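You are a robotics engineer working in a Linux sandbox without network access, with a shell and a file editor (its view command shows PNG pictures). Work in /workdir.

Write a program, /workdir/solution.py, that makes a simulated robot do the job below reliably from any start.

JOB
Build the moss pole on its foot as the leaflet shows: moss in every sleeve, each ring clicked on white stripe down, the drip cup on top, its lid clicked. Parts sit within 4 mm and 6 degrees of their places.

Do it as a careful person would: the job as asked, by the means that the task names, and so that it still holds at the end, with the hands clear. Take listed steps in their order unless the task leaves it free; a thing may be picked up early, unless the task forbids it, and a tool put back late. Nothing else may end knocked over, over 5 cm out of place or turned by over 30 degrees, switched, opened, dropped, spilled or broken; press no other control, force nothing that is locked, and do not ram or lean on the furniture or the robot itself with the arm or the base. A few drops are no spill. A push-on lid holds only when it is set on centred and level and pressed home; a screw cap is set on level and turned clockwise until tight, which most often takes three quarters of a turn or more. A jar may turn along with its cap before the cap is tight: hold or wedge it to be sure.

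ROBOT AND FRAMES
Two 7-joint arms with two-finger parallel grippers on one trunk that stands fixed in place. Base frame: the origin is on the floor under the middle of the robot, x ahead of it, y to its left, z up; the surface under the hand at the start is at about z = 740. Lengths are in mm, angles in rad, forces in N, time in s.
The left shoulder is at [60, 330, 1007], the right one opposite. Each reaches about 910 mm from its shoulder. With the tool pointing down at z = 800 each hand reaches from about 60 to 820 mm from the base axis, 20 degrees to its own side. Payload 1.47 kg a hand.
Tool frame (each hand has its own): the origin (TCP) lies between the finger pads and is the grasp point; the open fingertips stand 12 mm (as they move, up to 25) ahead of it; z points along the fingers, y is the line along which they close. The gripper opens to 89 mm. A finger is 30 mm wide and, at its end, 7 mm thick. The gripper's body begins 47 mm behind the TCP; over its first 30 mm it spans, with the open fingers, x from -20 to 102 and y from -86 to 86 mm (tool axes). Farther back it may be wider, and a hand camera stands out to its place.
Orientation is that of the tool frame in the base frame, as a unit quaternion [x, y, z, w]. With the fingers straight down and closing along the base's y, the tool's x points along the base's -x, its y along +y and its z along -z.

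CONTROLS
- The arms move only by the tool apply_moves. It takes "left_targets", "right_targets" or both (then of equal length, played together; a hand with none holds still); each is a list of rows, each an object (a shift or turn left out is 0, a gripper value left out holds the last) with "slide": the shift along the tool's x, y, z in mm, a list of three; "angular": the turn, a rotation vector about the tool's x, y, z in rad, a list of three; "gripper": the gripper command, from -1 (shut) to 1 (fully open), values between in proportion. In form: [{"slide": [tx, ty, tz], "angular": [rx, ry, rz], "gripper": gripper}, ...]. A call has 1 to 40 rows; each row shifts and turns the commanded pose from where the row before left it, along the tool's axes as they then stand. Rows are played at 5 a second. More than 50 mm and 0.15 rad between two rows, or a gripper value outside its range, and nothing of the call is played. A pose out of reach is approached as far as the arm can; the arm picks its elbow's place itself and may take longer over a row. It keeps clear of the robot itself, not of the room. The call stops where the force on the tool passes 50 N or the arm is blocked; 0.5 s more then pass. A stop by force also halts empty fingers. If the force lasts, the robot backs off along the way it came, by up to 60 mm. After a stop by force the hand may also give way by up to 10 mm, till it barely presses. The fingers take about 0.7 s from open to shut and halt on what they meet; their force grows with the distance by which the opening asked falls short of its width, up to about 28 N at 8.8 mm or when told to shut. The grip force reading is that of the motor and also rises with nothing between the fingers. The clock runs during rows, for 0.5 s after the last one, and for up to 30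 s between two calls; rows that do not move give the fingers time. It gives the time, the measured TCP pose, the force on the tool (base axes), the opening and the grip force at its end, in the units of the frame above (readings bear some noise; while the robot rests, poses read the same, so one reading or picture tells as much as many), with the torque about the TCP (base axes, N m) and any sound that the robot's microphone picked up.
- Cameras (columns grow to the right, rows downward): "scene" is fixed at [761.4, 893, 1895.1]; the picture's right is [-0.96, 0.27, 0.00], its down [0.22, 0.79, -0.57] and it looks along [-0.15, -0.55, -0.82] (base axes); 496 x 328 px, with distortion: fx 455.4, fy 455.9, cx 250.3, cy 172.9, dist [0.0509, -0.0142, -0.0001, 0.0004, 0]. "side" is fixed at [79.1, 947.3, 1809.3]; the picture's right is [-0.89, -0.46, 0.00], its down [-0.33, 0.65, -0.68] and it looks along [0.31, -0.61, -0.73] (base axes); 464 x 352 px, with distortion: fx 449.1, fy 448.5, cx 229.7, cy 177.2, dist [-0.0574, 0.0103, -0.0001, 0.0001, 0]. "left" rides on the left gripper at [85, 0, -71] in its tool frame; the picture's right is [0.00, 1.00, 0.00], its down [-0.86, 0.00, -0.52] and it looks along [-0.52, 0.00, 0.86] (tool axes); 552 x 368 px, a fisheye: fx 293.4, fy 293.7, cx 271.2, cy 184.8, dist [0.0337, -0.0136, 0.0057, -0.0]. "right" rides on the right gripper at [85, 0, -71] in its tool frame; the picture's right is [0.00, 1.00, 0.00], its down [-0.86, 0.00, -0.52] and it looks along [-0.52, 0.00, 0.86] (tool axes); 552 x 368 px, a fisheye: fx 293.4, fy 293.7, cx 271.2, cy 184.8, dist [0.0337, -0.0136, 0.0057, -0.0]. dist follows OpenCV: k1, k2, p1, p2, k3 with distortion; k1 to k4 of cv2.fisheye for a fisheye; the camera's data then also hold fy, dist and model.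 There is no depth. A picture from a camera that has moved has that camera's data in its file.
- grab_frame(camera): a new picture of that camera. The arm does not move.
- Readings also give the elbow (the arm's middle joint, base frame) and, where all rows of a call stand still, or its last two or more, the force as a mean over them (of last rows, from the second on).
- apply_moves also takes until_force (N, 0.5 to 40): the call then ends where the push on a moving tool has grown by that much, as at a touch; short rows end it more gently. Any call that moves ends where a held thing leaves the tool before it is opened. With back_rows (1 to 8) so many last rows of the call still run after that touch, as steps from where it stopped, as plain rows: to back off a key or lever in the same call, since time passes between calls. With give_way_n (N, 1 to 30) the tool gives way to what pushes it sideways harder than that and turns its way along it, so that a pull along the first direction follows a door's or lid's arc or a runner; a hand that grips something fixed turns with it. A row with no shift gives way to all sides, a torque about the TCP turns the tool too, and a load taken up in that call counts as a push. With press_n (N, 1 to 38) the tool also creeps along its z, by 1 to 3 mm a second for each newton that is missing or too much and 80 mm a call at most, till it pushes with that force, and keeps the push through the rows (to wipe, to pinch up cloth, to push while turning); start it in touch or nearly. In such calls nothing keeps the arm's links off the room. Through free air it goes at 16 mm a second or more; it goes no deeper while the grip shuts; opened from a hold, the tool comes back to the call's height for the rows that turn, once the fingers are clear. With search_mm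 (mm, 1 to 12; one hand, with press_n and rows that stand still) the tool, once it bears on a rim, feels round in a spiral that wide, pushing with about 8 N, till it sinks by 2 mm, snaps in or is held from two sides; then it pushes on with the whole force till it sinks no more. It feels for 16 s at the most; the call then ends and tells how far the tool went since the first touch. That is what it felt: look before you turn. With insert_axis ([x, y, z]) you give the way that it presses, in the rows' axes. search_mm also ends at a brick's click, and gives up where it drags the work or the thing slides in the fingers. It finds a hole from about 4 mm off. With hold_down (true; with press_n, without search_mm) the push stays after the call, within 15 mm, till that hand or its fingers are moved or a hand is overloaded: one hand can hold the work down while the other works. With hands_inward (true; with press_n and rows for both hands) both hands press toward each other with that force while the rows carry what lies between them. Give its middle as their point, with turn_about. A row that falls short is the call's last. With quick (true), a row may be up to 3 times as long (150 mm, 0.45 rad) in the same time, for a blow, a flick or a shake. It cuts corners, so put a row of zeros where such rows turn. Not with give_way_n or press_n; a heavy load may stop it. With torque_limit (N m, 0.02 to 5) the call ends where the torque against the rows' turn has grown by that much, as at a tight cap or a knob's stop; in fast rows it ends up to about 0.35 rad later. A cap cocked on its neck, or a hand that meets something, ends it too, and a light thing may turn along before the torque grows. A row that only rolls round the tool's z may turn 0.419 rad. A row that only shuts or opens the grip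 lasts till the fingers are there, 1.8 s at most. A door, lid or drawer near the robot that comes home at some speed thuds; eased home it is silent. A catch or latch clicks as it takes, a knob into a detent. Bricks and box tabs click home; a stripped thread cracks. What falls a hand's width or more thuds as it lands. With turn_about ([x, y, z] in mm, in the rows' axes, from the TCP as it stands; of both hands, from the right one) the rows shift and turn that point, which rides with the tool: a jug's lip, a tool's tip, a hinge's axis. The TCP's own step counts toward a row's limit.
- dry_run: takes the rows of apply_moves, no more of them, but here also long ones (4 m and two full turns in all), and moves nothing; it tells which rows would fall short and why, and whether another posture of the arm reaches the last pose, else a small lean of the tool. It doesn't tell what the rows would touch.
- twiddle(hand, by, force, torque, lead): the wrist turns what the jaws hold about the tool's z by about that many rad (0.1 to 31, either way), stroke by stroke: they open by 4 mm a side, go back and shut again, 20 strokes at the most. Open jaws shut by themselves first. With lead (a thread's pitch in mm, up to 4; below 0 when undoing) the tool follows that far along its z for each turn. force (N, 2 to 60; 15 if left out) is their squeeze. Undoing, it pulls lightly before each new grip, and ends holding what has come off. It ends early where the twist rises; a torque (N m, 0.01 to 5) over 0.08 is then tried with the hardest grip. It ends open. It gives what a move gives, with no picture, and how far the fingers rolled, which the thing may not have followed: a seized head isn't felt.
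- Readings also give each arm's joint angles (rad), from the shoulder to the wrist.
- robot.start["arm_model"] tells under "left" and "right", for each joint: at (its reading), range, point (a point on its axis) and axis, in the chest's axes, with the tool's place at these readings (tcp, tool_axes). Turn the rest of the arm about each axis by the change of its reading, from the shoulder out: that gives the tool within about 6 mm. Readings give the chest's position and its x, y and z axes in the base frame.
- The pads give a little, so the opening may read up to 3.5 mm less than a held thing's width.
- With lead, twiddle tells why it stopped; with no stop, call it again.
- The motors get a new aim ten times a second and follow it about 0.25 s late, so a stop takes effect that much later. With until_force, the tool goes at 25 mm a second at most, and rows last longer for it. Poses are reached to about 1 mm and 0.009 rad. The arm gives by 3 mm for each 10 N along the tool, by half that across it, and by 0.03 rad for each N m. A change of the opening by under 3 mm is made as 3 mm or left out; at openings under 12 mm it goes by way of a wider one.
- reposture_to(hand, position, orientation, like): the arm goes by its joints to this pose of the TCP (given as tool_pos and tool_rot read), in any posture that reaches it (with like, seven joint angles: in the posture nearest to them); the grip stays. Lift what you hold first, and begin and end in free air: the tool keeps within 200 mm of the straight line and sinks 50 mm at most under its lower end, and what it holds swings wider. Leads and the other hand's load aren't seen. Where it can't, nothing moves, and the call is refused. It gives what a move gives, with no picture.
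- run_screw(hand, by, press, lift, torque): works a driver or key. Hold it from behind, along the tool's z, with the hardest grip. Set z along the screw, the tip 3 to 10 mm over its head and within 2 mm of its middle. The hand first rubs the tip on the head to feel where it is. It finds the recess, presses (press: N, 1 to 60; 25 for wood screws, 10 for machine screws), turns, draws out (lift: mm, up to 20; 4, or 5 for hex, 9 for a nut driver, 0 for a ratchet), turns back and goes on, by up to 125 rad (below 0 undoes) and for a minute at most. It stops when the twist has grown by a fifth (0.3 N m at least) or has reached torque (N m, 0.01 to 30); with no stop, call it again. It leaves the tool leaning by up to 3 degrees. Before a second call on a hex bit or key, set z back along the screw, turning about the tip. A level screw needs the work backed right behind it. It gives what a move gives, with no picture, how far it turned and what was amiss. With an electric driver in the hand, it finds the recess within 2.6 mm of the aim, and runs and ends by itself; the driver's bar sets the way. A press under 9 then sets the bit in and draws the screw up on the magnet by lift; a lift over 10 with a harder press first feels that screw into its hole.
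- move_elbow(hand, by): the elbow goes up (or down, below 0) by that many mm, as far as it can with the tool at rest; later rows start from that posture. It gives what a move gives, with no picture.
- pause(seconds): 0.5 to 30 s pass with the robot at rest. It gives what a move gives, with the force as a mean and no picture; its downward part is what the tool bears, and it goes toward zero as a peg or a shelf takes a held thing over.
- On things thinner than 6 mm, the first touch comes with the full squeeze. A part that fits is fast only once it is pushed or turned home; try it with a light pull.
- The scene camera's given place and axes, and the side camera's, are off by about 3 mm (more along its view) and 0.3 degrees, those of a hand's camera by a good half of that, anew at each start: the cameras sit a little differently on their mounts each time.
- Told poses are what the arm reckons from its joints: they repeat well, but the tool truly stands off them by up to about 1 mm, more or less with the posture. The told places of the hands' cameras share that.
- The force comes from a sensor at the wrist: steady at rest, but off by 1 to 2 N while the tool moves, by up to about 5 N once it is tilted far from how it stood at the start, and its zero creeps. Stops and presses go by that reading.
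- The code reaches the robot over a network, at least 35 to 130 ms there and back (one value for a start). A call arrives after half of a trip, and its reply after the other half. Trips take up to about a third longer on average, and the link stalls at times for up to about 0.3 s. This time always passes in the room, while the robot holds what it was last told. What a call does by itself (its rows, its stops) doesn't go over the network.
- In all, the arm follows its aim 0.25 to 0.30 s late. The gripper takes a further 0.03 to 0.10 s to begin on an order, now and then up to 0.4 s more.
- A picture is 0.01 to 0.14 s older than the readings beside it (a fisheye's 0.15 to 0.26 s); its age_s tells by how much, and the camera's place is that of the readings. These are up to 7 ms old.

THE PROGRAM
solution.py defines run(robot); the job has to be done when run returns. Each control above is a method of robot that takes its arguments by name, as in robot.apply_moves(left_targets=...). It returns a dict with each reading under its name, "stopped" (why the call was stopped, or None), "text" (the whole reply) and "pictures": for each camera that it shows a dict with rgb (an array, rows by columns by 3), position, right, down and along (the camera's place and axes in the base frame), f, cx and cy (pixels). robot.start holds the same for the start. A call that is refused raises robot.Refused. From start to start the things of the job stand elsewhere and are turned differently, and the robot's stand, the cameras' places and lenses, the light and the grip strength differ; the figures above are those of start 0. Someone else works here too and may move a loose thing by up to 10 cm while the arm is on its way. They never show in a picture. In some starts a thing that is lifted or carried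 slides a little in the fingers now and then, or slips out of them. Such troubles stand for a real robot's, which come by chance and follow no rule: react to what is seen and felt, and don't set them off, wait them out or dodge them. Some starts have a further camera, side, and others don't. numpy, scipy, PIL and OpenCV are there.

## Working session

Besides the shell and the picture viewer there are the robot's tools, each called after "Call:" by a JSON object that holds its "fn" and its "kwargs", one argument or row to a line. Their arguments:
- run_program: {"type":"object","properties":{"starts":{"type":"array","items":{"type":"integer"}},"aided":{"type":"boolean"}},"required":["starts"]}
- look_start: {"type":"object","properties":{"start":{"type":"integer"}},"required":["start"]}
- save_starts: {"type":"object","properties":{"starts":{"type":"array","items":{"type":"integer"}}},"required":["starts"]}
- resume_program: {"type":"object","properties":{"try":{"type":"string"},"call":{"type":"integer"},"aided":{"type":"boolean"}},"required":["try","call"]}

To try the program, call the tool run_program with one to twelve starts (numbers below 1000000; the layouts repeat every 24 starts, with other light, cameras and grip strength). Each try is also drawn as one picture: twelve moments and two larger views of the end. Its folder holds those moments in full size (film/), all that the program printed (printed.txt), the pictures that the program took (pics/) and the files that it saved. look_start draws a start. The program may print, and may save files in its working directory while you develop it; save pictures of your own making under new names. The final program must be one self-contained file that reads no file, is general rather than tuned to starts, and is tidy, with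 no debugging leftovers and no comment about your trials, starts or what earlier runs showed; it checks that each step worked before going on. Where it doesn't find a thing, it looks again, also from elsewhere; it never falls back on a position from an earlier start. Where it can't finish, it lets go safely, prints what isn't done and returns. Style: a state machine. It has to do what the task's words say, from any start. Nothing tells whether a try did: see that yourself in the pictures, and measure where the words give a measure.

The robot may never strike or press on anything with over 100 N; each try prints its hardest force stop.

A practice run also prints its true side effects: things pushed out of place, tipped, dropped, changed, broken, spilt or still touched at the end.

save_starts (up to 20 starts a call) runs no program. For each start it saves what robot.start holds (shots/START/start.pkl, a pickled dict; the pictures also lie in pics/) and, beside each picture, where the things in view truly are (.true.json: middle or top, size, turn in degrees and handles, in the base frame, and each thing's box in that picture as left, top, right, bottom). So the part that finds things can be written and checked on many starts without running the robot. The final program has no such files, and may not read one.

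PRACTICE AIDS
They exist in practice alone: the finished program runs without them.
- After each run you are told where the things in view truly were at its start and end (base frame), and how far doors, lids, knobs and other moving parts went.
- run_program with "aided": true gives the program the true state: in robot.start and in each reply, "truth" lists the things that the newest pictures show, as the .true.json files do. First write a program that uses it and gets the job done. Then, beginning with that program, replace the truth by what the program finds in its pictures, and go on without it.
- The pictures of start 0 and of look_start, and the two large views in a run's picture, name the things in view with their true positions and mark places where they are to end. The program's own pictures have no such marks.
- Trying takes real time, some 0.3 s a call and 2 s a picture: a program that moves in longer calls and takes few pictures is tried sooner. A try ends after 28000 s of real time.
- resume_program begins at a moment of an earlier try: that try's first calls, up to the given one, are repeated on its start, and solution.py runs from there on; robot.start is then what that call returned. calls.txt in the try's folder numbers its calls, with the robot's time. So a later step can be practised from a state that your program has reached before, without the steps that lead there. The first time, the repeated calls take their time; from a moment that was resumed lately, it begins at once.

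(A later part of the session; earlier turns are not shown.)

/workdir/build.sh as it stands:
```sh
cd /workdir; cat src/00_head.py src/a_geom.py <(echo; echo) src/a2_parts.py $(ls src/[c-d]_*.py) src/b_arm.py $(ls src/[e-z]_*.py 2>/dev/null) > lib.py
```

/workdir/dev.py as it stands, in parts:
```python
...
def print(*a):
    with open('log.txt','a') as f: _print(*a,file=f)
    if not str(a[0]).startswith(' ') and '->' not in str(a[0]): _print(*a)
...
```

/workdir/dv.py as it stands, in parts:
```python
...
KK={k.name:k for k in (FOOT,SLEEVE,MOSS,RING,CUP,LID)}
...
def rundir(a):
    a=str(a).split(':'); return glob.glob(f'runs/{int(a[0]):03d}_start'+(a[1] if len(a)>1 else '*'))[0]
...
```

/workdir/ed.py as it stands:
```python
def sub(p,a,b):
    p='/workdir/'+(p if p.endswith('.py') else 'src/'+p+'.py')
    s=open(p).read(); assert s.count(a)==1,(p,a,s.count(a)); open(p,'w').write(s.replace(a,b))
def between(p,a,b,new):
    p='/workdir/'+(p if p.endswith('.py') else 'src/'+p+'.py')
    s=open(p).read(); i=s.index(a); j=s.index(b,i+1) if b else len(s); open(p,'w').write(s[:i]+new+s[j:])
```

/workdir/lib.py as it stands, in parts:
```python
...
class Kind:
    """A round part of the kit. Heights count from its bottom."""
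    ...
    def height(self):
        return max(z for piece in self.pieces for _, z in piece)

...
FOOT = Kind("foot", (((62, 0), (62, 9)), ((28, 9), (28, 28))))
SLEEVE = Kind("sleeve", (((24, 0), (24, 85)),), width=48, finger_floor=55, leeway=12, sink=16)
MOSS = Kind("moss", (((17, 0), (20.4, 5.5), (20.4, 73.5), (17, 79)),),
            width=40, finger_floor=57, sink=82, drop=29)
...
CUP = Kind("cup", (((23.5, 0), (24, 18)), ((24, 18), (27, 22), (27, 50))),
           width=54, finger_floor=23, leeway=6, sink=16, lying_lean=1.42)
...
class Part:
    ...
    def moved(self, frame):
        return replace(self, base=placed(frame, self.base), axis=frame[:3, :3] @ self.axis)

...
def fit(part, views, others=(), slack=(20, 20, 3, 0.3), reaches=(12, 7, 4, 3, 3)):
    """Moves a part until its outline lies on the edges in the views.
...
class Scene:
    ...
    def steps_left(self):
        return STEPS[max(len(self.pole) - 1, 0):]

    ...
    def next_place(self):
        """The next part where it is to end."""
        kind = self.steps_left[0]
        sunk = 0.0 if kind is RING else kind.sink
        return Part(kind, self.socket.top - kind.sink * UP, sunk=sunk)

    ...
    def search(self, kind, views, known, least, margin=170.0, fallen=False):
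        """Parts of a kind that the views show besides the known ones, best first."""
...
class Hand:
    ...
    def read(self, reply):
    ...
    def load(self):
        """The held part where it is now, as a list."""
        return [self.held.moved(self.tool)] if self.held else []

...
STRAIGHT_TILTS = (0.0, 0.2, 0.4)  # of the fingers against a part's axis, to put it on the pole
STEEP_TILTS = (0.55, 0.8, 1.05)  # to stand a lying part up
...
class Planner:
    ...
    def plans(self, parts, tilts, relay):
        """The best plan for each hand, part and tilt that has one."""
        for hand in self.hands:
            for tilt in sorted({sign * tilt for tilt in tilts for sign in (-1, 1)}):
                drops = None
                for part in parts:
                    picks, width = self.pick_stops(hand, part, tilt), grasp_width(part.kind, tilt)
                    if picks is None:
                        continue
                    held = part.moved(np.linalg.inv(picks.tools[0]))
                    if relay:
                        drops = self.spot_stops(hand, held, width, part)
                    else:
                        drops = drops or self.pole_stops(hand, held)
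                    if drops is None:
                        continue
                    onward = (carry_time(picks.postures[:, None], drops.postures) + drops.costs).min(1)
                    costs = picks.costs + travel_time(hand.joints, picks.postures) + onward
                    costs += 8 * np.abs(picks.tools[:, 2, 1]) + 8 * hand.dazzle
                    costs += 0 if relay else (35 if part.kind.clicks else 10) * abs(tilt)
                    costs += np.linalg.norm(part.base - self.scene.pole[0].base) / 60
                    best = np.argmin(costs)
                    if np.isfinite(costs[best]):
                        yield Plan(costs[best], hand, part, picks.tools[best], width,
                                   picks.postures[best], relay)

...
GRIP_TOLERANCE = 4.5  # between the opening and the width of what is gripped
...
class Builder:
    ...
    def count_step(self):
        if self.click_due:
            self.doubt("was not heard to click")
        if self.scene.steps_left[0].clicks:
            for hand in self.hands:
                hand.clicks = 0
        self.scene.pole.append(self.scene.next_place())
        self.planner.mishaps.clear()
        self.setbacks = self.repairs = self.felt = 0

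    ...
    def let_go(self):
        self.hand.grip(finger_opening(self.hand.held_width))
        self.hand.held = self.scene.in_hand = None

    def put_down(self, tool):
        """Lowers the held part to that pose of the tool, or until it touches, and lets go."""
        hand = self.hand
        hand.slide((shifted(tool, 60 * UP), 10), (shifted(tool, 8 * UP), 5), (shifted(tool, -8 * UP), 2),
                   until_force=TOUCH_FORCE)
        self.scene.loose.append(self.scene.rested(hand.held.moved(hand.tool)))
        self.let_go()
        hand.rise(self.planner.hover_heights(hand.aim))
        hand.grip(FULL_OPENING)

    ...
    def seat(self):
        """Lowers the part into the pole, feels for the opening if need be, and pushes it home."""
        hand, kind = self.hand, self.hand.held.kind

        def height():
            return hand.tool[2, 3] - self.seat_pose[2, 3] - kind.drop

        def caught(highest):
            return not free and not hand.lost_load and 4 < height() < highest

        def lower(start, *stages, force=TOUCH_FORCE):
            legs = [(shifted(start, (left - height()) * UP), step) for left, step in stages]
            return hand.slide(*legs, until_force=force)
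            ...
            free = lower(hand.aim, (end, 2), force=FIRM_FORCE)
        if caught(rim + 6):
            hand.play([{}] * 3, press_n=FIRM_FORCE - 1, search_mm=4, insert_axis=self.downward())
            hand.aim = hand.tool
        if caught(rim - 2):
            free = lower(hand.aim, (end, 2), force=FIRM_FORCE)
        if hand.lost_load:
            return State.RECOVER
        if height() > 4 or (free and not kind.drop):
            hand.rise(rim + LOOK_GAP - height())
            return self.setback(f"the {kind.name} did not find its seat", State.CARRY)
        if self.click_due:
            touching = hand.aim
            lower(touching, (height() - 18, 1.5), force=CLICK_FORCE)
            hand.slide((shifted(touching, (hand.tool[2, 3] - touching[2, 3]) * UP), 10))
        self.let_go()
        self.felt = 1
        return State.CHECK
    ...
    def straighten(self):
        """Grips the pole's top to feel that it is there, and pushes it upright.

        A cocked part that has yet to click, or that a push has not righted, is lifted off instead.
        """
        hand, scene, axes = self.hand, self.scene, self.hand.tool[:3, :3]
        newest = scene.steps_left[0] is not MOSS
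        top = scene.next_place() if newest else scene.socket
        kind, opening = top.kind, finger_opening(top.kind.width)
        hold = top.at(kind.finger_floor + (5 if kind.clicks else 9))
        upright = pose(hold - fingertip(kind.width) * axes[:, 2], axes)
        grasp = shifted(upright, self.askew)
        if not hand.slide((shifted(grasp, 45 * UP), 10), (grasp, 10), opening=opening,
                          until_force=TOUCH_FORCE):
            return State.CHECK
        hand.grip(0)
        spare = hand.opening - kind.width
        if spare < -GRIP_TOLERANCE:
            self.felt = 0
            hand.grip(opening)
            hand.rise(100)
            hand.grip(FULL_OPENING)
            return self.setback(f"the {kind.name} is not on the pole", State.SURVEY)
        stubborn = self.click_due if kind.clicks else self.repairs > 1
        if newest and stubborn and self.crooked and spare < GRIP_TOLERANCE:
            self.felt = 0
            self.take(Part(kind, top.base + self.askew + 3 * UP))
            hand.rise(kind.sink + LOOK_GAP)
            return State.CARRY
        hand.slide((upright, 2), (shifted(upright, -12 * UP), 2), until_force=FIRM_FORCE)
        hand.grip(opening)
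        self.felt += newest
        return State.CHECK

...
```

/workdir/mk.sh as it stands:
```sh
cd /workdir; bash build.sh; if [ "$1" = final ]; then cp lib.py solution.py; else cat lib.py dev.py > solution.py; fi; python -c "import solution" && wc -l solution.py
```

```bash
cd /workdir && export OMP_NUM_THREADS=1 && cat > t_aimerr.py <<'EOF'
import glob,re,sys,pickle,numpy as np,collections
NAME={'moss':'core'}; H={'sleeve':85,'moss':79,'ring':29,'cup':50,'lid':27}
rows=collections.defaultdict(list)
for R in sorted(glob.glob('runs/0*')):
    if not int(sys.argv[1])<=int(R[5:8])<=int(sys.argv[2]): continue
    try: L=open(R+'/log.txt').read().split('\n')
    except: continue
    for l in L:
        if 'aim->SEAT' not in l: continue
        n=int(re.search(r' v(\d+) ',l).group(1))
        try: d=pickle.load(open(f'{R}/v{n:03d}.pkl','rb'))
        except: continue
        if not d['truth']: continue
        k=d['held'][0]; T=d['tool']
        base=np.array(eval(re.search(r'held(\[.*?\])',l).group(1))); tilt=float(re.search(r'tilt(\S+)',l).group(1))
        rim=np.array(eval(re.search(r'rim(\[.*?\])',l).group(1)))
        ax=np.array([np.radians(tilt),0,-np.sqrt(1-np.radians(tilt)**2)])
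        B=T[:3,:3]@base+T[:3,3]; A=T[:3,:3]@ax; M=B+A*H[k]/2
        t=[t for t in d['truth'] if t['name'].endswith(NAME.get(k,k)) and np.linalg.norm(t['centre']-M)<15]
        sock=[p for p in d['pole'] if p[0]!='moss'][-1]
        s=[t for t in d['truth'] if t['name'].endswith(sock[0]) and np.linalg.norm(t['centre']-sock[1]-[0,0,H.get(sock[0],28)/2])<15]
        if not t or not s or t[0]['tilt']>0 or s[0]['tilt']>0: continue
        X=T[:3,0]*[1,1,0]; X/=np.linalg.norm(X); Y=np.cross(X,[0,0,1])
        eh=B-np.array(t[0]['centre'])+[0,0,H[k]/2]; er=rim-np.array(s[0]['centre'])
        rows[k,round(tilt/11.5)].append([eh@X,er@X,(eh-er)@X,(eh-er)@Y,eh[2],np.degrees(A@X)])
print('kind tilt n | held x, rim x, rel x, rel y, held z, lean  (mean/sd) | max rel')
for key in sorted(rows):
    r=np.array(rows[key]); print(key,len(r),' '.join(f'{m:5.1f}/{s:3.1f}' for m,s in zip(r.mean(0),r.std(0))),'|',np.round(np.hypot(r[:,2],r[:,3]).max(),1))
EOF
python t_aimerr.py 20 40
```

```text
kind tilt n | held x, rim x, rel x, rel y, held z, lean  (mean/sd) | max rel
('cup', 0) 46  -0.5/1.6  -0.1/1.7  -0.4/0.5   0.1/0.4   0.4/0.6   0.4/0.2 | 1.6
('cup', 1) 13  -0.3/1.1  -0.5/0.9   0.3/0.4  -0.1/0.4   0.7/0.4   0.2/0.2 | 1.4
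('cup', 2) 2  -1.7/0.2  -1.1/0.5  -0.6/0.2  -0.2/0.0   1.9/1.7   0.5/0.0 | 0.9
('lid', 0) 19   0.3/1.0   0.4/1.0  -0.1/0.5  -0.2/0.4   0.4/0.8   0.1/0.2 | 1.0
('moss', -2) 1  -1.1/0.0   0.8/0.0  -1.9/0.0  -0.2/0.0  -0.4/0.0  -0.0/0.0 | 1.9
('moss', -1) 2   0.0/0.2   1.2/0.3  -1.2/0.4  -0.2/0.2  -0.4/0.1  -0.2/0.6 | 1.7
('moss', 0) 118  -1.2/1.6   0.3/1.6  -1.5/0.6   0.0/0.5  -0.2/0.7   1.0/0.5 | 3.5
('moss', 1) 7   0.7/2.1   1.7/1.9  -1.0/0.6  -0.3/0.3   0.4/0.8   1.0/0.3 | 1.9
('moss', 2) 2  -1.7/0.6  -1.3/0.5  -0.4/0.1  -0.1/0.2  -0.5/0.2   0.7/0.0 | 0.6
('ring', -1) 7   0.9/1.2   0.6/1.5   0.4/0.5  -0.2/0.3   0.7/0.7  -0.1/0.4 | 1.2
('ring', 0) 119   0.1/1.4  -0.0/1.5   0.2/0.5  -0.0/0.5   0.5/0.7   0.1/0.2 | 1.7
('ring', 1) 9  -0.2/0.8  -0.7/0.9   0.5/0.5  -0.1/0.7   0.8/0.5  -0.8/0.2 | 1.5
('ring', 2) 1   2.6/0.0   1.9/0.0   0.7/0.0  -0.5/0.0   1.7/0.0  -0.5/0.0 | 0.9
('sleeve', -2) 5  -1.5/1.0   1.3/1.9  -2.8/1.3   0.2/0.2  -0.4/0.6   0.2/0.9 | 4.8
('sleeve', -1) 12  -0.8/2.1   0.6/1.9  -1.4/0.5  -0.1/0.5  -0.4/0.6  -0.3/0.4 | 2.6
('sleeve', 0) 142  -1.1/1.5  -0.1/1.6  -1.1/0.6  -0.1/0.5  -0.6/1.0  -0.0/0.6 | 2.4
('sleeve', 1) 19  -0.8/0.8  -0.4/1.2  -0.4/0.5  -0.2/0.4  -1.0/0.8  -0.1/0.3 | 1.4
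('sleeve', 2) 3  -1.3/0.3  -1.0/0.3  -0.3/0.4   0.3/0.4  -0.7/0.2   0.1/0.2 | 0.9
```

```bash
cd /workdir && export OMP_NUM_THREADS=1 && cat > t_shape.py <<'EOF'
from dv import *
import re,collections
K=KK[sys.argv[1]]; NAME={'moss':'core'}
items=[]; cnt=collections.Counter()
for R in sorted(glob.glob('runs/0*'))[::-1]:
    if int(R[5:8])<14: continue
    try: L=open(R+'/log.txt').read().split('\n')
    except: continue
    for l in L:
        if 'aim->SEAT' not in l: continue
        n=int(re.search(r' v(\d+) ',l).group(1)); tilt=round(float(re.search(r'tilt(\S+)',l).group(1))/11.5)
        if cnt[tilt]>=45: continue
        try: d=pickle.load(open(f'{R}/v{n:03d}.pkl','rb'))
        except: continue
        if not d['truth'] or d['held'][0]!=K.name: continue
        d,v,sc,held=load(R,n); T=d['tool']; M=held.moved(T).middle
        t=[t for t in d['truth'] if t['name'].endswith(NAME.get(K.name,K.name)) and np.linalg.norm(t['centre']-M)<15]
        sock=sc.socket
        s=[t for t in d['truth'] if t['name'].endswith(sock.kind.name) and np.linalg.norm(t['centre']-sock.middle)<15]
        if not t or not s or t[0]['tilt']>0 or s[0]['tilt']>0: continue
        rim=np.array(eval(re.search(r'rim(\[.*?\])',l).group(1)))
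        cnt[tilt]+=1; v.hint=v.hints[K]; v.marks=v.evidence=None; v.hints={}
        items.append((tilt,v,held,T,np.array(t[0]['centre']),rim-np.array(s[0]['centre']),R[5:],n))
def test(pieces,show=False):
    object.__setattr__(K,'pieces',pieces); rows=collections.defaultdict(list)
    for tilt,v,held,T,c,er,R,n in items:
        v.hints={K:v.hint}
        p,q=fit(held.moved(T),[v],slack=(4,4,4,.08))
        X=T[:3,0]*[1,1,0]; X/=np.linalg.norm(X)
        eh=p.base-c+[0,0,K.height/2]
        rows[tilt].append([(eh-er)@X,eh[2],np.degrees(p.axis@X),q])
        if show and abs(rows[tilt][-1][0])>1.6: print('     ',R,n,tilt,np.round(rows[tilt][-1],2))
    print(pieces)
    for key in sorted(rows):
        r=np.array(rows[key]); print('   ',key,len(r),' '.join(f'{m:5.2f}/{s:4.2f}' for m,s in zip(r.mean(0),r.std(0))))
for a in sys.argv[2:]: test(eval(a),True if a==sys.argv[-1] else False)
EOF
python t_shape.py sleeve "(((24, 0), (24, 85)),)" "(((23, 0), (24, 2), (24, 85)),)" "(((22, 0), (24, 4), (24, 85)),)" "(((21, 0), (24, 4), (24, 85)),)" "(((22, 0), (24, 2), (24, 85)),)" "(((21.5, 0), (24, 5), (24, 85)),)"
```

```text
(((24, 0), (24, 85)),)
    -2 5 -2.83/1.27 -0.40/0.57  0.25/0.90  0.82/0.03
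    -1 13 -1.38/0.51 -0.50/0.59 -0.36/0.42  0.93/0.06
    0 45 -1.20/0.59 -0.42/1.02  0.03/0.62  0.92/0.08
    1 22 -0.34/0.47 -1.14/1.20 -0.06/0.36  0.95/0.05
    2 3 -0.34/0.36 -0.74/0.19  0.08/0.14  0.98/0.03
(((23, 0), (24, 2), (24, 85)),)
    -2 5 -1.56/1.15 -0.20/0.56 -0.39/0.46  0.80/0.03
    -1 13 -0.13/0.49 -0.31/0.58 -1.63/0.29  0.93/0.06
    0 45 -0.50/0.57 -0.73/0.79 -0.97/0.52  0.93/0.09
    1 22  0.07/0.48 -1.38/1.18 -0.67/0.37  0.96/0.04
    2 3 -0.24/0.36 -0.83/0.19 -0.06/0.15  0.97/0.04
(((22, 0), (24, 4), (24, 85)),)
    -2 5 -1.48/1.83 -0.17/0.72 -0.07/0.79  0.73/0.02
    -1 13  1.01/0.52 -0.07/0.57 -2.34/0.41  0.90/0.07
    0 45  0.31/0.65 -1.01/0.77 -2.10/0.67  0.92/0.08
    1 22  0.51/0.48 -1.62/1.17 -1.33/0.37  0.95/0.04
    2 3 -0.12/0.36 -0.88/0.19 -0.18/0.14  0.97/0.04
(((21, 0), (24, 4), (24, 85)),)
    -2 5 -1.71/1.63 -0.21/0.69  0.20/0.71  0.70/0.06
    -1 13  0.99/0.52  0.02/0.55 -1.75/0.49  0.88/0.06
    0 45  0.31/0.65 -1.01/0.77 -2.10/0.67  0.92/0.08
    1 22  0.51/0.48 -1.62/1.17 -1.33/0.37  0.95/0.04
    2 3 -0.12/0.36 -0.88/0.19 -0.18/0.14  0.97/0.04
(((22, 0), (24, 2), (24, 85)),)
    -2 5 -1.89/1.32 -0.26/0.62  0.24/0.68  0.79/0.04
    -1 13 -0.08/0.49 -0.30/0.59 -1.60/0.24  0.93/0.06
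    0 45 -0.50/0.57 -0.73/0.79 -0.97/0.52  0.93/0.09
    1 22  0.07/0.48 -1.38/1.18 -0.67/0.37  0.96/0.04
    2 3 -0.24/0.36 -0.83/0.19 -0.06/0.15  0.97/0.04
      040_start81 19 0 [ 1.85 -1.61 -3.45  0.96]
      040_start81 31 0 [-1.73 -1.76  0.79  0.7 ]
      040_start80 7 0 [ 1.66 -0.32 -3.04  0.93]
      040_start78 19 -1 [ 1.98 -0.68 -2.96  0.77]
      040_start75 19 -1 [ 2.4  -0.55 -2.1   0.9 ]
      040_start72 31 0 [ 2.14  0.71 -1.87  0.65]
      037_start3 20 -1 [ 1.93 -0.04 -2.62  0.9 ]
      036_start59 31 -2 [-1.87 -1.    1.02  0.71]
      035_start69 26 -1 [ 1.7   0.01 -2.38  0.8 ]
      035_start64 19 -1 [ 2.6   0.85 -2.02  0.88]
      035_start59 56 -2 [-4.38 -0.77  0.38  0.7 ]
      028_start42 31 1 [ 1.77 -1.21 -2.04  1.  ]
      022_start39 31 -1 [ 1.75 -0.47 -2.95  0.94]
(((21.5, 0), (24, 5), (24, 85)),)
    -2 5 -1.34/1.75 -0.14/0.74  0.07/0.65  0.70/0.04
    -1 13  1.51/0.65  0.12/0.56 -2.29/0.49  0.86/0.06
    0 45  0.74/0.66 -1.09/0.77 -2.61/0.67  0.92/0.09
    1 22  0.75/0.48 -1.75/1.16 -1.69/0.40  0.95/0.05
    2 3 -0.06/0.37 -0.93/0.19 -0.26/0.15  0.97/0.04
```

```bash
cd /workdir && export OMP_NUM_THREADS=1 && python t_shape.py sleeve "(((23.8, 0), (23.8, 85)),)" "(((23.5, 0), (23.5, 85)),)" "(((23.5, 0), (23.7, 85)),)"  "(((23.6, 0), (23.6, 85)),)" & cd /workdir; OMP_NUM_THREADS=1 python t_shape.py moss "(((17, 0), (20.4, 5.5), (20.4, 73.5), (17, 79)),)" "(((17, 0), (20.1, 5.5), (20.1, 73.5), (17, 79)),)" "(((16, 0), (20.1, 6.5), (20.1, 73.5), (17, 79)),)" "(((16, 0), (20.2, 8), (20.2, 73.5), (17, 79)),)" "(((16.5, 0), (20.0, 6), (20.0, 73), (16.5, 79)),)" > /tmp/moss.txt; wait; cat /tmp/moss.txt
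```

```text
(((23.8, 0), (23.8, 85)),)
    -2 5 -2.40/1.32 -0.24/0.56  0.39/1.03  0.82/0.02
    -1 13 -0.99/0.51 -0.16/0.57  0.11/0.40  0.91/0.06
    0 45 -0.78/0.64  0.11/0.99  0.34/0.70  0.91/0.08
    1 22  0.06/0.47 -0.45/1.18  0.09/0.34  0.95/0.05
    2 3 -0.05/0.35  0.07/0.21  0.12/0.13  0.97/0.03
(((23.5, 0), (23.5, 85)),)
    -2 5 -1.73/1.51 -0.01/0.54  0.83/1.18  0.78/0.03
    -1 13 -0.40/0.51  0.34/0.58  0.80/0.44  0.88/0.06
    0 45 -0.18/0.63  0.81/0.93  0.84/0.67  0.89/0.08
    1 22  0.66/0.47  0.60/1.18  0.31/0.32  0.94/0.05
    2 3  0.43/0.35  1.26/0.23  0.16/0.11  0.97/0.03
(((23.5, 0), (23.7, 85)),)
    -2 5 -1.81/1.43 -0.08/0.54  0.53/1.07  0.79/0.03
    -1 13 -0.48/0.52  0.16/0.58  0.50/0.43  0.88/0.06
    0 45 -0.28/0.64  0.49/0.94  0.61/0.67  0.88/0.08
    1 22  0.57/0.47  0.13/1.19  0.12/0.33  0.94/0.05
    2 3  0.40/0.35  0.60/0.22 -0.02/0.11  0.97/0.03
      039_start5 7 0 [-1.8   1.08  1.24  0.88]
      035_start60 31 -1 [-1.77 -0.13  1.39  0.88]
      035_start59 42 -2 [-2.99  0.63 -0.75  0.79]
      035_start59 56 -2 [-4.18 -0.53  1.75  0.78]
(((23.6, 0), (23.6, 85)),)
    -2 5 -2.00/1.39 -0.09/0.54  0.67/1.07  0.80/0.03
    -1 13 -0.61/0.51  0.16/0.57  0.60/0.43  0.89/0.06
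    0 45 -0.40/0.62  0.54/0.92  0.71/0.63  0.90/0.08
    1 22  0.46/0.47  0.25/1.18  0.24/0.33  0.94/0.05
    2 3  0.27/0.35  0.86/0.23  0.15/0.12  0.97/0.03
(((17, 0), (20.4, 5.5), (20.4, 73.5), (17, 79)),)
    -2 1 -1.88/0.00 -0.40/0.00 -0.03/0.00  0.94/0.00
    -1 2 -1.26/0.43 -0.42/0.07 -0.17/0.58  0.89/0.02
    0 45 -1.57/0.52 -0.17/0.75  1.01/0.50  0.92/0.04
    1 7 -0.99/0.61  0.42/0.83  1.00/0.28  0.92/0.04
    2 3 -0.48/0.14 -1.10/0.83  0.67/0.13  0.92/0.01
(((17, 0), (20.1, 5.5), (20.1, 73.5), (17, 79)),)
    -2 1 -1.81/0.00 -0.11/0.00  1.53/0.00  0.94/0.00
    -1 2 -0.99/0.14 -0.08/0.15  0.30/0.39  0.90/0.01
    0 45 -0.95/0.53  0.56/0.79  1.41/0.57  0.92/0.04
    1 7 -0.37/0.63  1.34/0.84  1.21/0.33  0.91/0.04
    2 3  0.07/0.16  0.26/0.80  0.64/0.11  0.92/0.02
(((16, 0), (20.1, 6.5), (20.1, 73.5), (17, 79)),)
    -2 1 -0.34/0.00  0.01/0.00 -0.24/0.00  0.93/0.00
    -1 2  0.15/0.40  0.16/0.14 -0.39/0.66  0.89/0.01
    0 45 -0.51/0.52  0.45/0.75  0.86/0.53  0.92/0.04
    1 7 -0.13/0.62  1.22/0.85  0.92/0.30  0.92/0.04
    2 3  0.15/0.15  0.27/0.79  0.58/0.11  0.92/0.02
(((16, 0), (20.2, 8), (20.2, 73.5), (17, 79)),)
    -2 1  0.14/0.00  0.08/0.00 -0.67/0.00  0.90/0.00
    -1 2  0.42/0.02  0.12/0.22 -0.84/0.44  0.90/0.01
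    0 45  0.01/0.51  0.05/0.72 -0.19/0.45  0.91/0.05
    1 7 -0.09/0.60  0.68/0.76  0.44/0.23  0.92/0.04
    2 3  0.06/0.14 -0.32/0.79  0.45/0.14  0.92/0.01
(((16.5, 0), (20.0, 6), (20.0, 73), (16.5, 79)),)
    -2 1 -0.81/0.00  0.24/0.00  0.94/0.00  0.94/0.00
    -1 2 -0.08/0.29  0.45/0.08 -0.08/0.50  0.89/0.01
    0 45 -0.33/0.53  1.05/0.77  0.93/0.58  0.92/0.05
    1 7  0.10/0.61  2.03/0.83  0.93/0.34  0.90/0.04
    2 3  0.33/0.15  1.17/0.82  0.58/0.11  0.92/0.02
```

```bash
cd /workdir && export OMP_NUM_THREADS=1 && python - <<'EOF'
from dv import *
ims=[]
for R,n in (('40:82',30),('40:82',31),('35:59',56)):
    d,v,sc,held=load(rundir(R),n)
    rgb=np.asarray(d['pic']['rgb'])[...,:3].astype(np.float32)/255
    im=(np.clip(rgb**0.6,0,1)*255).astype(np.uint8)[80:330,190:360,::-1]
    ims.append(cv2.resize(im,None,fx=3,fy=3,interpolation=cv2.INTER_CUBIC))
cv2.imwrite('v/a.png',np.hstack(ims))
EOF
python t_shape.py sleeve "(((23.3, 0), (23.8, 2), (23.8, 85)),)" "(((23.0, 0), (23.8, 1.5), (23.8, 85)),)" "(((23.2, 0), (23.7, 1.5), (23.7, 85)),)" & cd /workdir; OMP_NUM_THREADS=1 python t_shape.py moss "(((16, 0), (20.2, 8), (20.2, 71), (16, 79)),)" "(((16.3, 0), (20.2, 8), (20.2, 71), (16.3, 79)),)" > /tmp/moss.txt; wait; cat /tmp/moss.txt
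```

```text
(((23.3, 0), (23.8, 2), (23.8, 85)),)
    -2 5 -1.65/1.28 -0.11/0.58 -0.14/0.95  0.82/0.03
    -1 13 -0.17/0.48 -0.09/0.58 -0.92/0.40  0.93/0.06
    0 45 -0.25/0.55 -0.12/0.83 -0.38/0.50  0.93/0.09
    1 22  0.44/0.47 -0.66/1.18 -0.47/0.35  0.96/0.04
    2 3  0.06/0.36  0.00/0.21 -0.01/0.14  0.97/0.03
(((23.0, 0), (23.8, 1.5), (23.8, 85)),)
    -2 5 -1.31/1.21 -0.06/0.57 -0.31/0.68  0.81/0.04
    -1 13 -0.03/0.51 -0.06/0.58 -1.02/0.36  0.93/0.06
    0 45 -0.25/0.56 -0.13/0.85 -0.41/0.51  0.93/0.09
    1 22  0.35/0.47 -0.60/1.18 -0.33/0.35  0.95/0.05
    2 3  0.03/0.36  0.02/0.21  0.02/0.14  0.97/0.03
      035_start59 42 -2 [-2.22  0.79 -1.23  0.81]
      035_start59 56 -2 [-3.6  -0.49  0.82  0.78]
(((23.2, 0), (23.7, 1.5), (23.7, 85)),)
    -2 5 -1.46/1.32 -0.03/0.58 -0.01/0.97  0.81/0.04
    -1 13  0.02/0.51  0.09/0.57 -0.67/0.38  0.93/0.06
    0 45 -0.08/0.58  0.16/0.85 -0.16/0.56  0.92/0.09
    1 22  0.55/0.47 -0.25/1.17 -0.25/0.35  0.95/0.05
    2 3  0.19/0.36  0.42/0.23  0.05/0.14  0.97/0.03
(((16, 0), (20.2, 8), (20.2, 71), (16, 79)),)
    -2 1  0.44/0.00  0.41/0.00 -1.33/0.00  0.90/0.00
    -1 2  0.82/0.02  0.62/0.18 -1.49/0.41  0.89/0.01
    0 45  0.45/0.51  0.67/0.70 -0.94/0.46  0.91/0.05
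    1 7  0.18/0.61  1.37/0.75 -0.12/0.35  0.90/0.05
    2 3  0.35/0.17  1.32/0.90 -0.19/0.14  0.89/0.01
(((16.3, 0), (20.2, 8), (20.2, 71), (16.3, 79)),)
    -2 1 -0.45/0.00  0.17/0.00 -0.64/0.00  0.90/0.00
    -1 2  0.43/0.02  0.44/0.23 -1.04/0.52  0.88/0.01
    0 45  0.31/0.51  0.48/0.72 -0.71/0.45  0.91/0.05
    1 7  0.09/0.61  1.13/0.71  0.04/0.32  0.92/0.03
    2 3  0.30/0.16  1.31/0.90 -0.02/0.13  0.93/0.01
```

View /workdir/v/a.png

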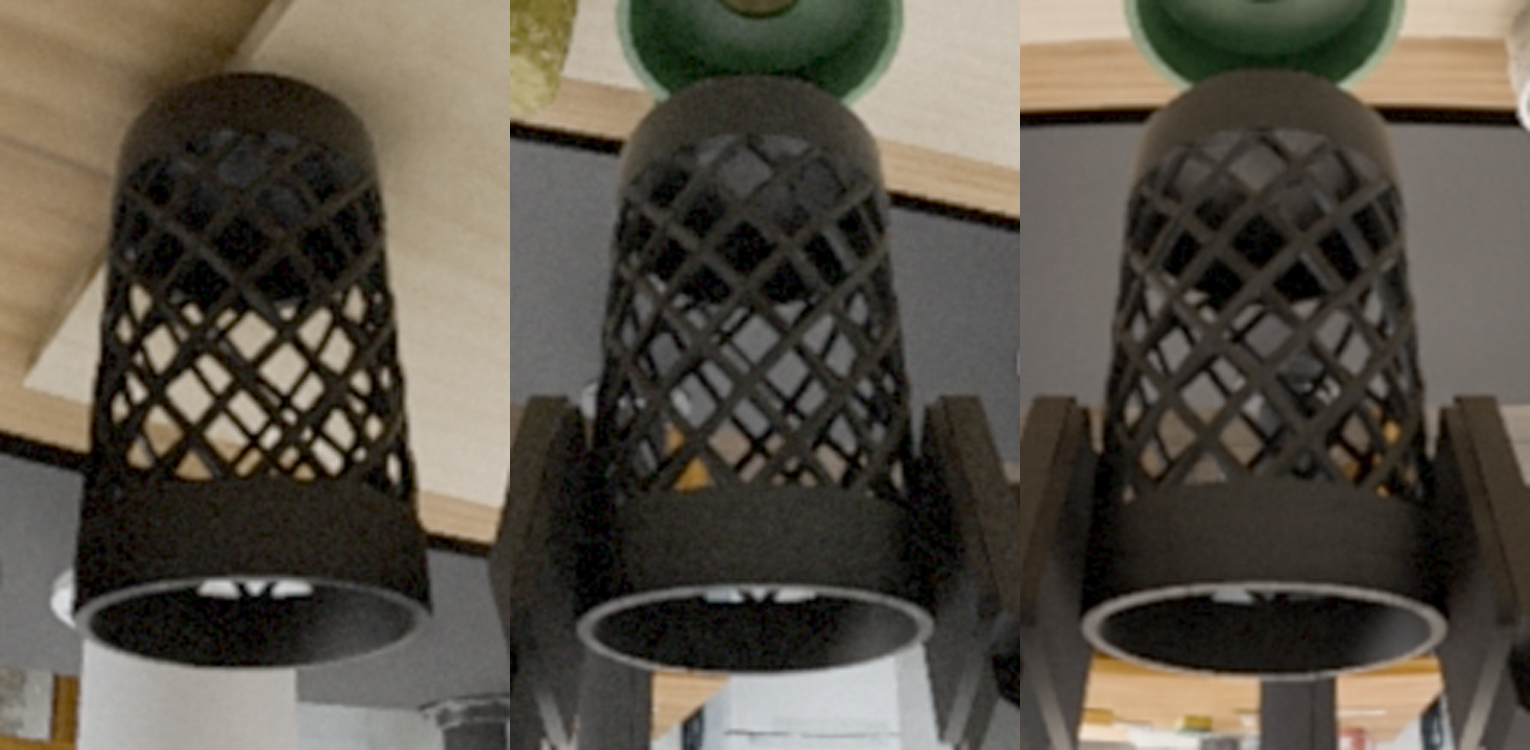

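```bash
cd /workdir && export OMP_NUM_THREADS=1 && python t_shape.py moss "(((16.5, 0), (20.2, 7.5), (20.2, 71.5), (16.5, 79)),)" "(((16.5, 0), (20.2, 7), (20.2, 72), (16.5, 79)),)" | cut -c1-100; grep -n "TILTS" src/*; cat t_plan.py | head -40
```

```text
(((16.5, 0), (20.2, 7.5), (20.2, 71.5), (16.5, 79)),)
    -2 1 -0.70/0.00  0.07/0.00 -0.32/0.00  0.92/0.00
    -1 2  0.02/0.04  0.30/0.23 -0.58/0.57  0.89/0.00
    0 45 -0.03/0.51  0.40/0.72 -0.25/0.45  0.92/0.05
    1 7 -0.06/0.61  1.05/0.75  0.30/0.30  0.93/0.04
    2 3  0.20/0.17  0.99/0.93  0.14/0.19  0.93/0.00
      037_start3 43 0 [-1.73 -2.1   0.15  0.83]
(((16.5, 0), (20.2, 7), (20.2, 72), (16.5, 79)),)
    -2 1 -0.77/0.00  0.08/0.00 -0.08/0.00  0.92/0.00
    -1 2 -0.16/0.04  0.28/0.21 -0.43/0.51  0.90/0.01
    0 45 -0.27/0.52  0.46/0.73  0.05/0.48  0.92/0.05
    1 7 -0.15/0.62  1.12/0.78  0.43/0.33  0.93/0.03
    2 3  0.15/0.15  0.71/1.02  0.16/0.22  0.91/0.02
src/f_plan.py:10:STRAIGHT_TILTS = (0.0, 0.2, 0.4)  # of the fingers against a part's axis, to put it on the pole
src/f_plan.py:11:STEEP_TILTS = (0.55, 0.8, 1.05)  # to stand a lying part up
src/f_plan.py:12:OVER_TILTS = (2.1, 2.35, 2.6)  # to lay down one that is the wrong way up
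src/f_plan.py:76:    return abs(tilt) > max(STRAIGHT_TILTS)
src/f_plan.py:278:        lean = angle_between(held.axis, -UP) - max(STEEP_TILTS)
src/f_plan.py:323:        all_tilts = STRAIGHT_TILTS + STEEP_TILTS
src/f_plan.py:324:        for parts, tilts, relay in ((upright, STRAIGHT_TILTS, False), (wanted, all_tilts, True),
src/f_plan.py:325:                                    (toppled, OVER_TILTS, True), (neighbours, all_tilts, True)):
from tv import *
import sys
class FR:
    def __init__(s,d): s.start=d
def truescene(s):
    T=starttruth(s); sc=Scene(tboard(T))
    for t in T:
        k=KN.get(t['name'].split()[-1])
        if not k: continue
        c=np.array(t['centre'],float); ax=UP
        if t['tilt']>80: ax=np.array([0,1.,0])
        elif t['tilt']>5: ax=turn([0,1,0],-np.radians(t['tilt']))@UP
        p=sc.rested(Part(k,np.zeros(3)).centred(c,ax))
        (sc.pole if k is FOOT else sc.loose).append(p)
    sc.open_table=pickle.load(open(f'shots/{s}/open.pkl','rb'))
    return sc
def go(pl,h,q):
    w=next(pl.ways(h,q),None); t=0
    if w is None: h.joints=q; return 99,'NOWAY'
    for v in w: t+=travel_time(h.joints,v); h.joints=v
    return t,len(w)
def sim(s,verbose):
    d=pickle.load(open(f'shots/{s}/start.pkl','rb')); sc=truescene(s); H=[Hand(FR(d),h) for h in HANDS]; pl=Planner(sc,H); log=[]; T=0; t0=time.time()
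    for h in H: T+=go(pl,h,pl.parked[h])[0]
    for it in range(20):
        if not sc.steps_left: break
        for p in pl.choices():
            h=p.hand; o=pl.other(h); h.opening=89
            t1,n0=go(pl,o,pl.parked[o]) if np.abs(o.joints-pl.parked[o]).max()>.05 else (0,0)
            if next(pl.ways(h,p.posture),None) is not None: break
            log.append('skip')
        else: log.append('NOPLAN '+sc.steps_left[0].name); break
        t2,n1=go(pl,h,p.posture)
        sc.loose.remove(p.part); h.held=p.part.moved(np.linalg.inv(p.grasp)); h.opening=p.part.kind.width
        h.joints=h.arm.follow(h.joints[None],shifted(p.grasp,UP*110)[None],8)[0][0]
        st=pl.spot_stops(h,h.held,p.width) if p.relay else pl.pole_stops(h,h.held)
        if st is None: log.append('NODROP'); break
        cc=st.costs+carry_time(h.joints,st.postures); i=np.argmin(cc); log+=['INF']*int(np.isinf(cc[i])); t3,n2=go(pl,h,st.postures[i])
        if p.relay: sc.loose.append(sc.rested(h.held.moved(st.tools[i])))
        else: sc.pole.append(sc.next_place())
```

```bash
cd /workdir && cp -r src src_bak_040 && cat > e_tmp.py <<'EOF'
from ed import *
sub('a2_parts','SLEEVE = Kind("sleeve", (((24, 0), (24, 85)),), width=48, finger_floor=55, leeway=12, sink=16)',
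 '''SLEEVE = Kind("sleeve", (((23.2, 0), (23.7, 1.5), (23.7, 85)),),
              width=48, finger_floor=55, leeway=12, sink=16)''')
sub('a2_parts','(((17, 0), (20.4, 5.5), (20.4, 73.5), (17, 79)),)','(((16.5, 0), (20.2, 7.5), (20.2, 71.5), (16.5, 79)),)')
between('f_plan','STRAIGHT_TILTS = ','YAWS = ','''STRAIGHT_TILTS = (-0.2, 0.0, 0.2, 0.4)  # of the fingers against a part's axis, to put it on the pole
RELAY_TILTS = (-1.05, -0.8, -0.55, -0.4, *STRAIGHT_TILTS, 0.55, 0.8, 1.05)  # to stand it up elsewhere
OVER_TILTS = (-2.6, -2.35, -2.1, 2.1, 2.35, 2.6)  # to lay down one that is the wrong way up
''')
sub('f_plan','max(STEEP_TILTS)','max(RELAY_TILTS)')
sub('f_plan','for tilt in sorted({sign * tilt for tilt in tilts for sign in (-1, 1)}):','for tilt in tilts:')
sub('f_plan','''        all_tilts = STRAIGHT_TILTS + STEEP_TILTS
''','')
sub('f_plan','(wanted, all_tilts, True)','(wanted, RELAY_TILTS, True)')
sub('f_plan','(neighbours, all_tilts, True)','(neighbours, RELAY_TILTS, True)')
sub('g_build','''        """Lowers the part into the pole, feels for the opening if need be, and pushes it home."""''',
'''        """Lowers the part into the pole, feels for the opening if need be, and pushes it home.

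        A part that sticks half way is let go there: drawn out, it could take the pole's top along.
        """''')
sub('g_build','''        if height() > 4 or (free and not kind.drop):
''','''        if caught(np.inf) and height() > rim - 4 or (free and not kind.drop):
''')
sub('g_build','''        if self.click_due:
            touching''','''        self.felt = int(not caught(np.inf))
        if self.felt and self.click_due:
            touching''')
sub('g_build','''        self.let_go()
        self.felt = 1
''','''        self.let_go()
''')
sub('g_build','''        A cocked part that has yet to click, or that a push has not righted, is lifted off instead.
''','''        A cocked ring or lid that has yet to click, or a cup that stays cocked, is lifted off instead.
''')
sub('g_build','''        newest = scene.steps_left[0] is not MOSS
        top = scene.next_place() if newest else scene.socket
''','''        top = scene.socket if scene.steps_left[0] is MOSS else scene.next_place()
''')
sub('g_build','''        stubborn = self.click_due if kind.clicks else self.repairs > 1
        if newest and stubborn and self.crooked and spare < GRIP_TOLERANCE:
''','''        if self.crooked and spare < GRIP_TOLERANCE and (self.click_due or (kind is CUP and self.repairs > 1)):
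''')
sub('g_build','''        self.felt += newest
''','''        if kind is scene.steps_left[0]:
            self.felt += 1
''')
EOF
python e_tmp.py && grep -n "def seat" -A50 src/g_build*
```

```text
310:    def seat(self):
311-        """Lowers the part into the pole, feels for the opening if need be, and pushes it home.
312-
313-        A part that sticks half way is let go there: drawn out, it could take the pole's top along.
314-        """
315-        hand, kind = self.hand, self.hand.held.kind
316-
317-        def height():
318-            return hand.tool[2, 3] - self.seat_pose[2, 3] - kind.drop
319-
320-        def caught(highest):
321-            return not free and not hand.lost_load and 4 < height() < highest
322-
323-        def lower(start, *stages, force=TOUCH_FORCE):
324-            legs = [(shifted(start, (left - height()) * UP), step) for left, step in stages]
325-            return hand.slide(*legs, until_force=force)
326-
327-        hand.rest()
328-        amiss = (self.rim - hand.held.moved(hand.tool).base) * [1, 1, 0]
329-        rim, end = kind.sink - kind.drop, 0.0 if kind.drop else -9.0
330-        stages = (height() - 3, 5), (rim + 4, 5), (max(rim - 6, 0), 2), (end, 3)
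331-        free = lower(shifted(hand.aim, amiss), *stages)
332-        if caught(rim + 6):
333-            free = lower(hand.aim, (end, 2), force=FIRM_FORCE)
334-        if caught(rim + 6):
335-            hand.play([{}] * 3, press_n=FIRM_FORCE - 1, search_mm=4, insert_axis=self.downward())
336-            hand.aim = hand.tool
337-        if caught(rim - 2):
338-            free = lower(hand.aim, (end, 2), force=FIRM_FORCE)
339-        if hand.lost_load:
340-            return State.RECOVER
341-        if caught(np.inf) and height() > rim - 4 or (free and not kind.drop):
342-            hand.rise(rim + LOOK_GAP - height())
343-            return self.setback(f"the {kind.name} did not find its seat", State.CARRY)
344-        self.felt = int(not caught(np.inf))
345-        if self.felt and self.click_due:
346-            touching = hand.aim
347-            lower(touching, (height() - 18, 1.5), force=CLICK_FORCE)
348-            hand.slide((shifted(touching, (hand.tool[2, 3] - touching[2, 3]) * UP), 10))
349-        self.let_go()
350-        return State.CHECK
351-
352-    def check(self):
353-        """Draws the hand back and looks at the part. It counts as placed once two looks or feels agree."""
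354-        hand, scene, place = self.hand, self.scene, self.scene.next_place()
355-        for _ in range(2):
356-            hand.rise(max(place.top[2] + 50 - hand.aim[2, 3], 30))
357-            hand.grip(FULL_OPENING)
358-            view = self.look(hand)
359-            seen, self.askew = scene.find_seated(view)
360-            if self.crooked or not seen:
```

```bash
cd /workdir && export OMP_NUM_THREADS=1 && cat > e_tmp.py <<'EOF'
from ed import *
sub('g_build','if caught(np.inf) and height() > rim - 4 or (free and not kind.drop):','if height() > max(rim - 4, 4) or (free and not kind.drop):')
sub('g_build','self.felt = int(not caught(np.inf))','self.felt = int(height() <= 4)')
EOF
python e_tmp.py && bash mk.sh && sed -n 40,60p t_plan.py; (timeout 560 python t_survey.py > /tmp/sv.txt 2>&1 &) ; timeout 560 python t_plan.py 10 11 2>&1 | cut -c1-400; sleep 1; cat t_survey.py | tail -20
```

```text
2012 solution.py
        else: sc.pole.append(sc.next_place())
        tilt=angle_between(h.held.axis,-UP); h.held=None; h.opening=89
        h.joints=h.arm.follow(h.joints[None],shifted(st.tools[i],UP*60)[None],8)[0][0]; T+=t1+t2+t3
        odd=p.relay or tilt>.3 or p.posture[5]<0 or 'NOWAY' in (n0,n1,n2) or p.cost>18 or max(n0,n1,n2,key=str)==3
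        if odd or verbose: log.append(f"[{it}{p.part.kind.name} {h.name[0]} {p.part.base[:2].round().astype(int).tolist()}{' RELAY' if p.relay else ''} t{tilt:.1f}{' over' if p.posture[5]<0 else ''} c{p.cost-np.linalg.norm(p.part.base-sc.pole[0].base)/60:.0f} w{n0}{n1}{n2}]")
    return f"{s} T{T:.0f} cpu{time.time()-t0:.0f} "+' '.join(log)
if __name__=='__main__':
    from multiprocessing import Pool
    S=list(map(int,sys.argv[1:])) or range(24)
    with Pool(2) as P:
        for r in P.starmap(sim,[(s,len(S)<4) for s in S]): print(r)
10 T93 cpu45 [0sleeve l [342, -71] t0.2 c6 w021] [1moss r [461, 204] t0.0 c4 w121] [2ring l [511, -133] t0.0 c6 w111] [3sleeve l [415, 372] t0.0 c8 w012] [4moss r [346, 235] t0.0 c4 w121] [5ring l [215, -198] t0.0 c7 w121] [6sleeve l [317, 448] t0.4 c11 w022] [7moss r [278, 104] t0.0 c6 w122] [8ring r [221, 13] t0.0 c10 w022] [9cup l [355, -184] t0.2 c6 w121] [10lid l [398, -277] t0.0 c9 w031]
11 T82 cpu39 [0sleeve l [411, 373] t0.0 c9 w012] [1moss r [236, 129] t0.0 c6 w121] [2ring r [489, -171] t0.0 c5 w012] [3sleeve l [383, 444] t0.4 c9 w112] [4moss l [490, 322] t0.0 c3 w012] [5ring l [227, 6] t0.0 c9 w012] [6sleeve r [271, 414] t0.4 c9 w121] [7moss r [254, 263] t0.0 c4 w021] [8ring l [266, -374] t0.2 c16 w121] [9cup l [233, -119] t0.2 c6 w012] [10lid r [475, -260] t0.0 c7 w112]
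        d,v,sc,held=load(R,n); taken.append(([h for h in b.hands if h.name==d['hand']][0],v))
        for t in d['truth']: T[(t['name'],tuple(t['centre']))]=t
    return b,taken,list(T.values())
def compare(parts,T,verbose=False):
    TP=[t for t in T if t['name'].split()[-1] in KN]; msg=[]; used=set(); worst=0
    for t in TP:
        k=KN[t['name'].split()[-1]]; c=np.array(t['centre']); cand=[p for p in parts if p.kind is k]
        p=min(cand,key=lambda p:np.linalg.norm(p.middle-c),default=None)
        if p is None or np.linalg.norm(p.middle-c)>15: msg.append(f"MISS {k.name}{c} t{t['tilt']}"); continue
        used.add(id(p)); worst=max(worst,np.linalg.norm(p.middle-c))
        if abs(np.degrees(p.lean)-t['tilt'])>5: msg.append(f"TILT {k.name}{c} {t['tilt']} vs {np.degrees(p.lean):.0f}")
        if t['tilt']>80: msg.append(f"({k.name} axis {p.axis.round(2)})")
    msg+=[f"FALSE {p.kind.name}{p.middle.round()}/{np.degrees(p.lean):.0f}" for p in parts if id(p) not in used]
    return f"worst {worst:.1f} "+'; '.join(msg)
if __name__=='__main__':
  for s in map(int,sys.argv[1:]) if len(sys.argv)>1 else range(24):
    b,taken,T=views_of(s); scene=b.scene; views=[v for _,v in taken]; t0=time.process_time()
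    b.find_table(taken); scene.find_foot(views); scene.find_missing(views)
    pickle.dump(scene.open_table,open(f'shots/{s}/open.pkl','wb'))
    print(s,'%.1fs'%(time.process_time()-t0),compare(scene.parts,T),flush=True)
```

```bash
cd /workdir; tail -40 /tmp/sv.txt; ls; pgrep -af python
```

```text
0 4.4s worst 1.8 (moss axis [0.04 1.   0.  ])
1 4.0s worst 5.0 
2 3.7s worst 2.3 
3 3.8s worst 4.9 
4 4.0s worst 5.1 (moss axis [-0.04  1.    0.  ])
5 4.4s worst 3.3 
6 3.9s worst 4.6 
7 4.1s worst 2.2 
8 3.7s worst 2.1 
9 4.0s worst 2.4 (moss axis [0. 1. 0.])
10 3.8s worst 3.0 
11 3.9s worst 2.6 
12 3.8s worst 2.6 
base.py
build.sh
colstat.py
dev.py
dev2.py
dev3.py
dev4.py
dev5.py
dev6.py
dev7.py
dv.py
e_tmp.py
e_tmp2.py
ed.py
exp.py
hdr.py
lay.py
lg.sh
lg2.sh
lib.py
lib0.py
mk.sh
pics
rect.py
runs
shots
show.py
slides.py
solution.py
src
src_bak_031
src_bak_040
start0
t_38.py
t_aimerr.py
t_app.py
t_balls.py
t_bias.py
t_ck.py
t_ck2.py
t_ck3.py
t_close.py
t_cup.py
t_cup2.py
t_cup3.py
t_cup4.py
t_d3.py
t_det.py
t_elbow.py
t_expo.py
t_expo2.py
t_fall.py
t_held.py
t_ik.py
t_lean.py
t_load.py
t_margin.py
t_mis.py
t_moss.py
t_open.py
t_over.py
t_plan.py
t_pole.py
t_q.py
t_ref.py
t_ref2.py
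t_ring.py
t_s3.py
t_s46.py
t_seat.py
t_shape.py
t_slide.py
t_sock.py
t_survey.py
t_tone.py
t_x.py
tv.py
v
11749 timeout 560 python t_survey.py
```

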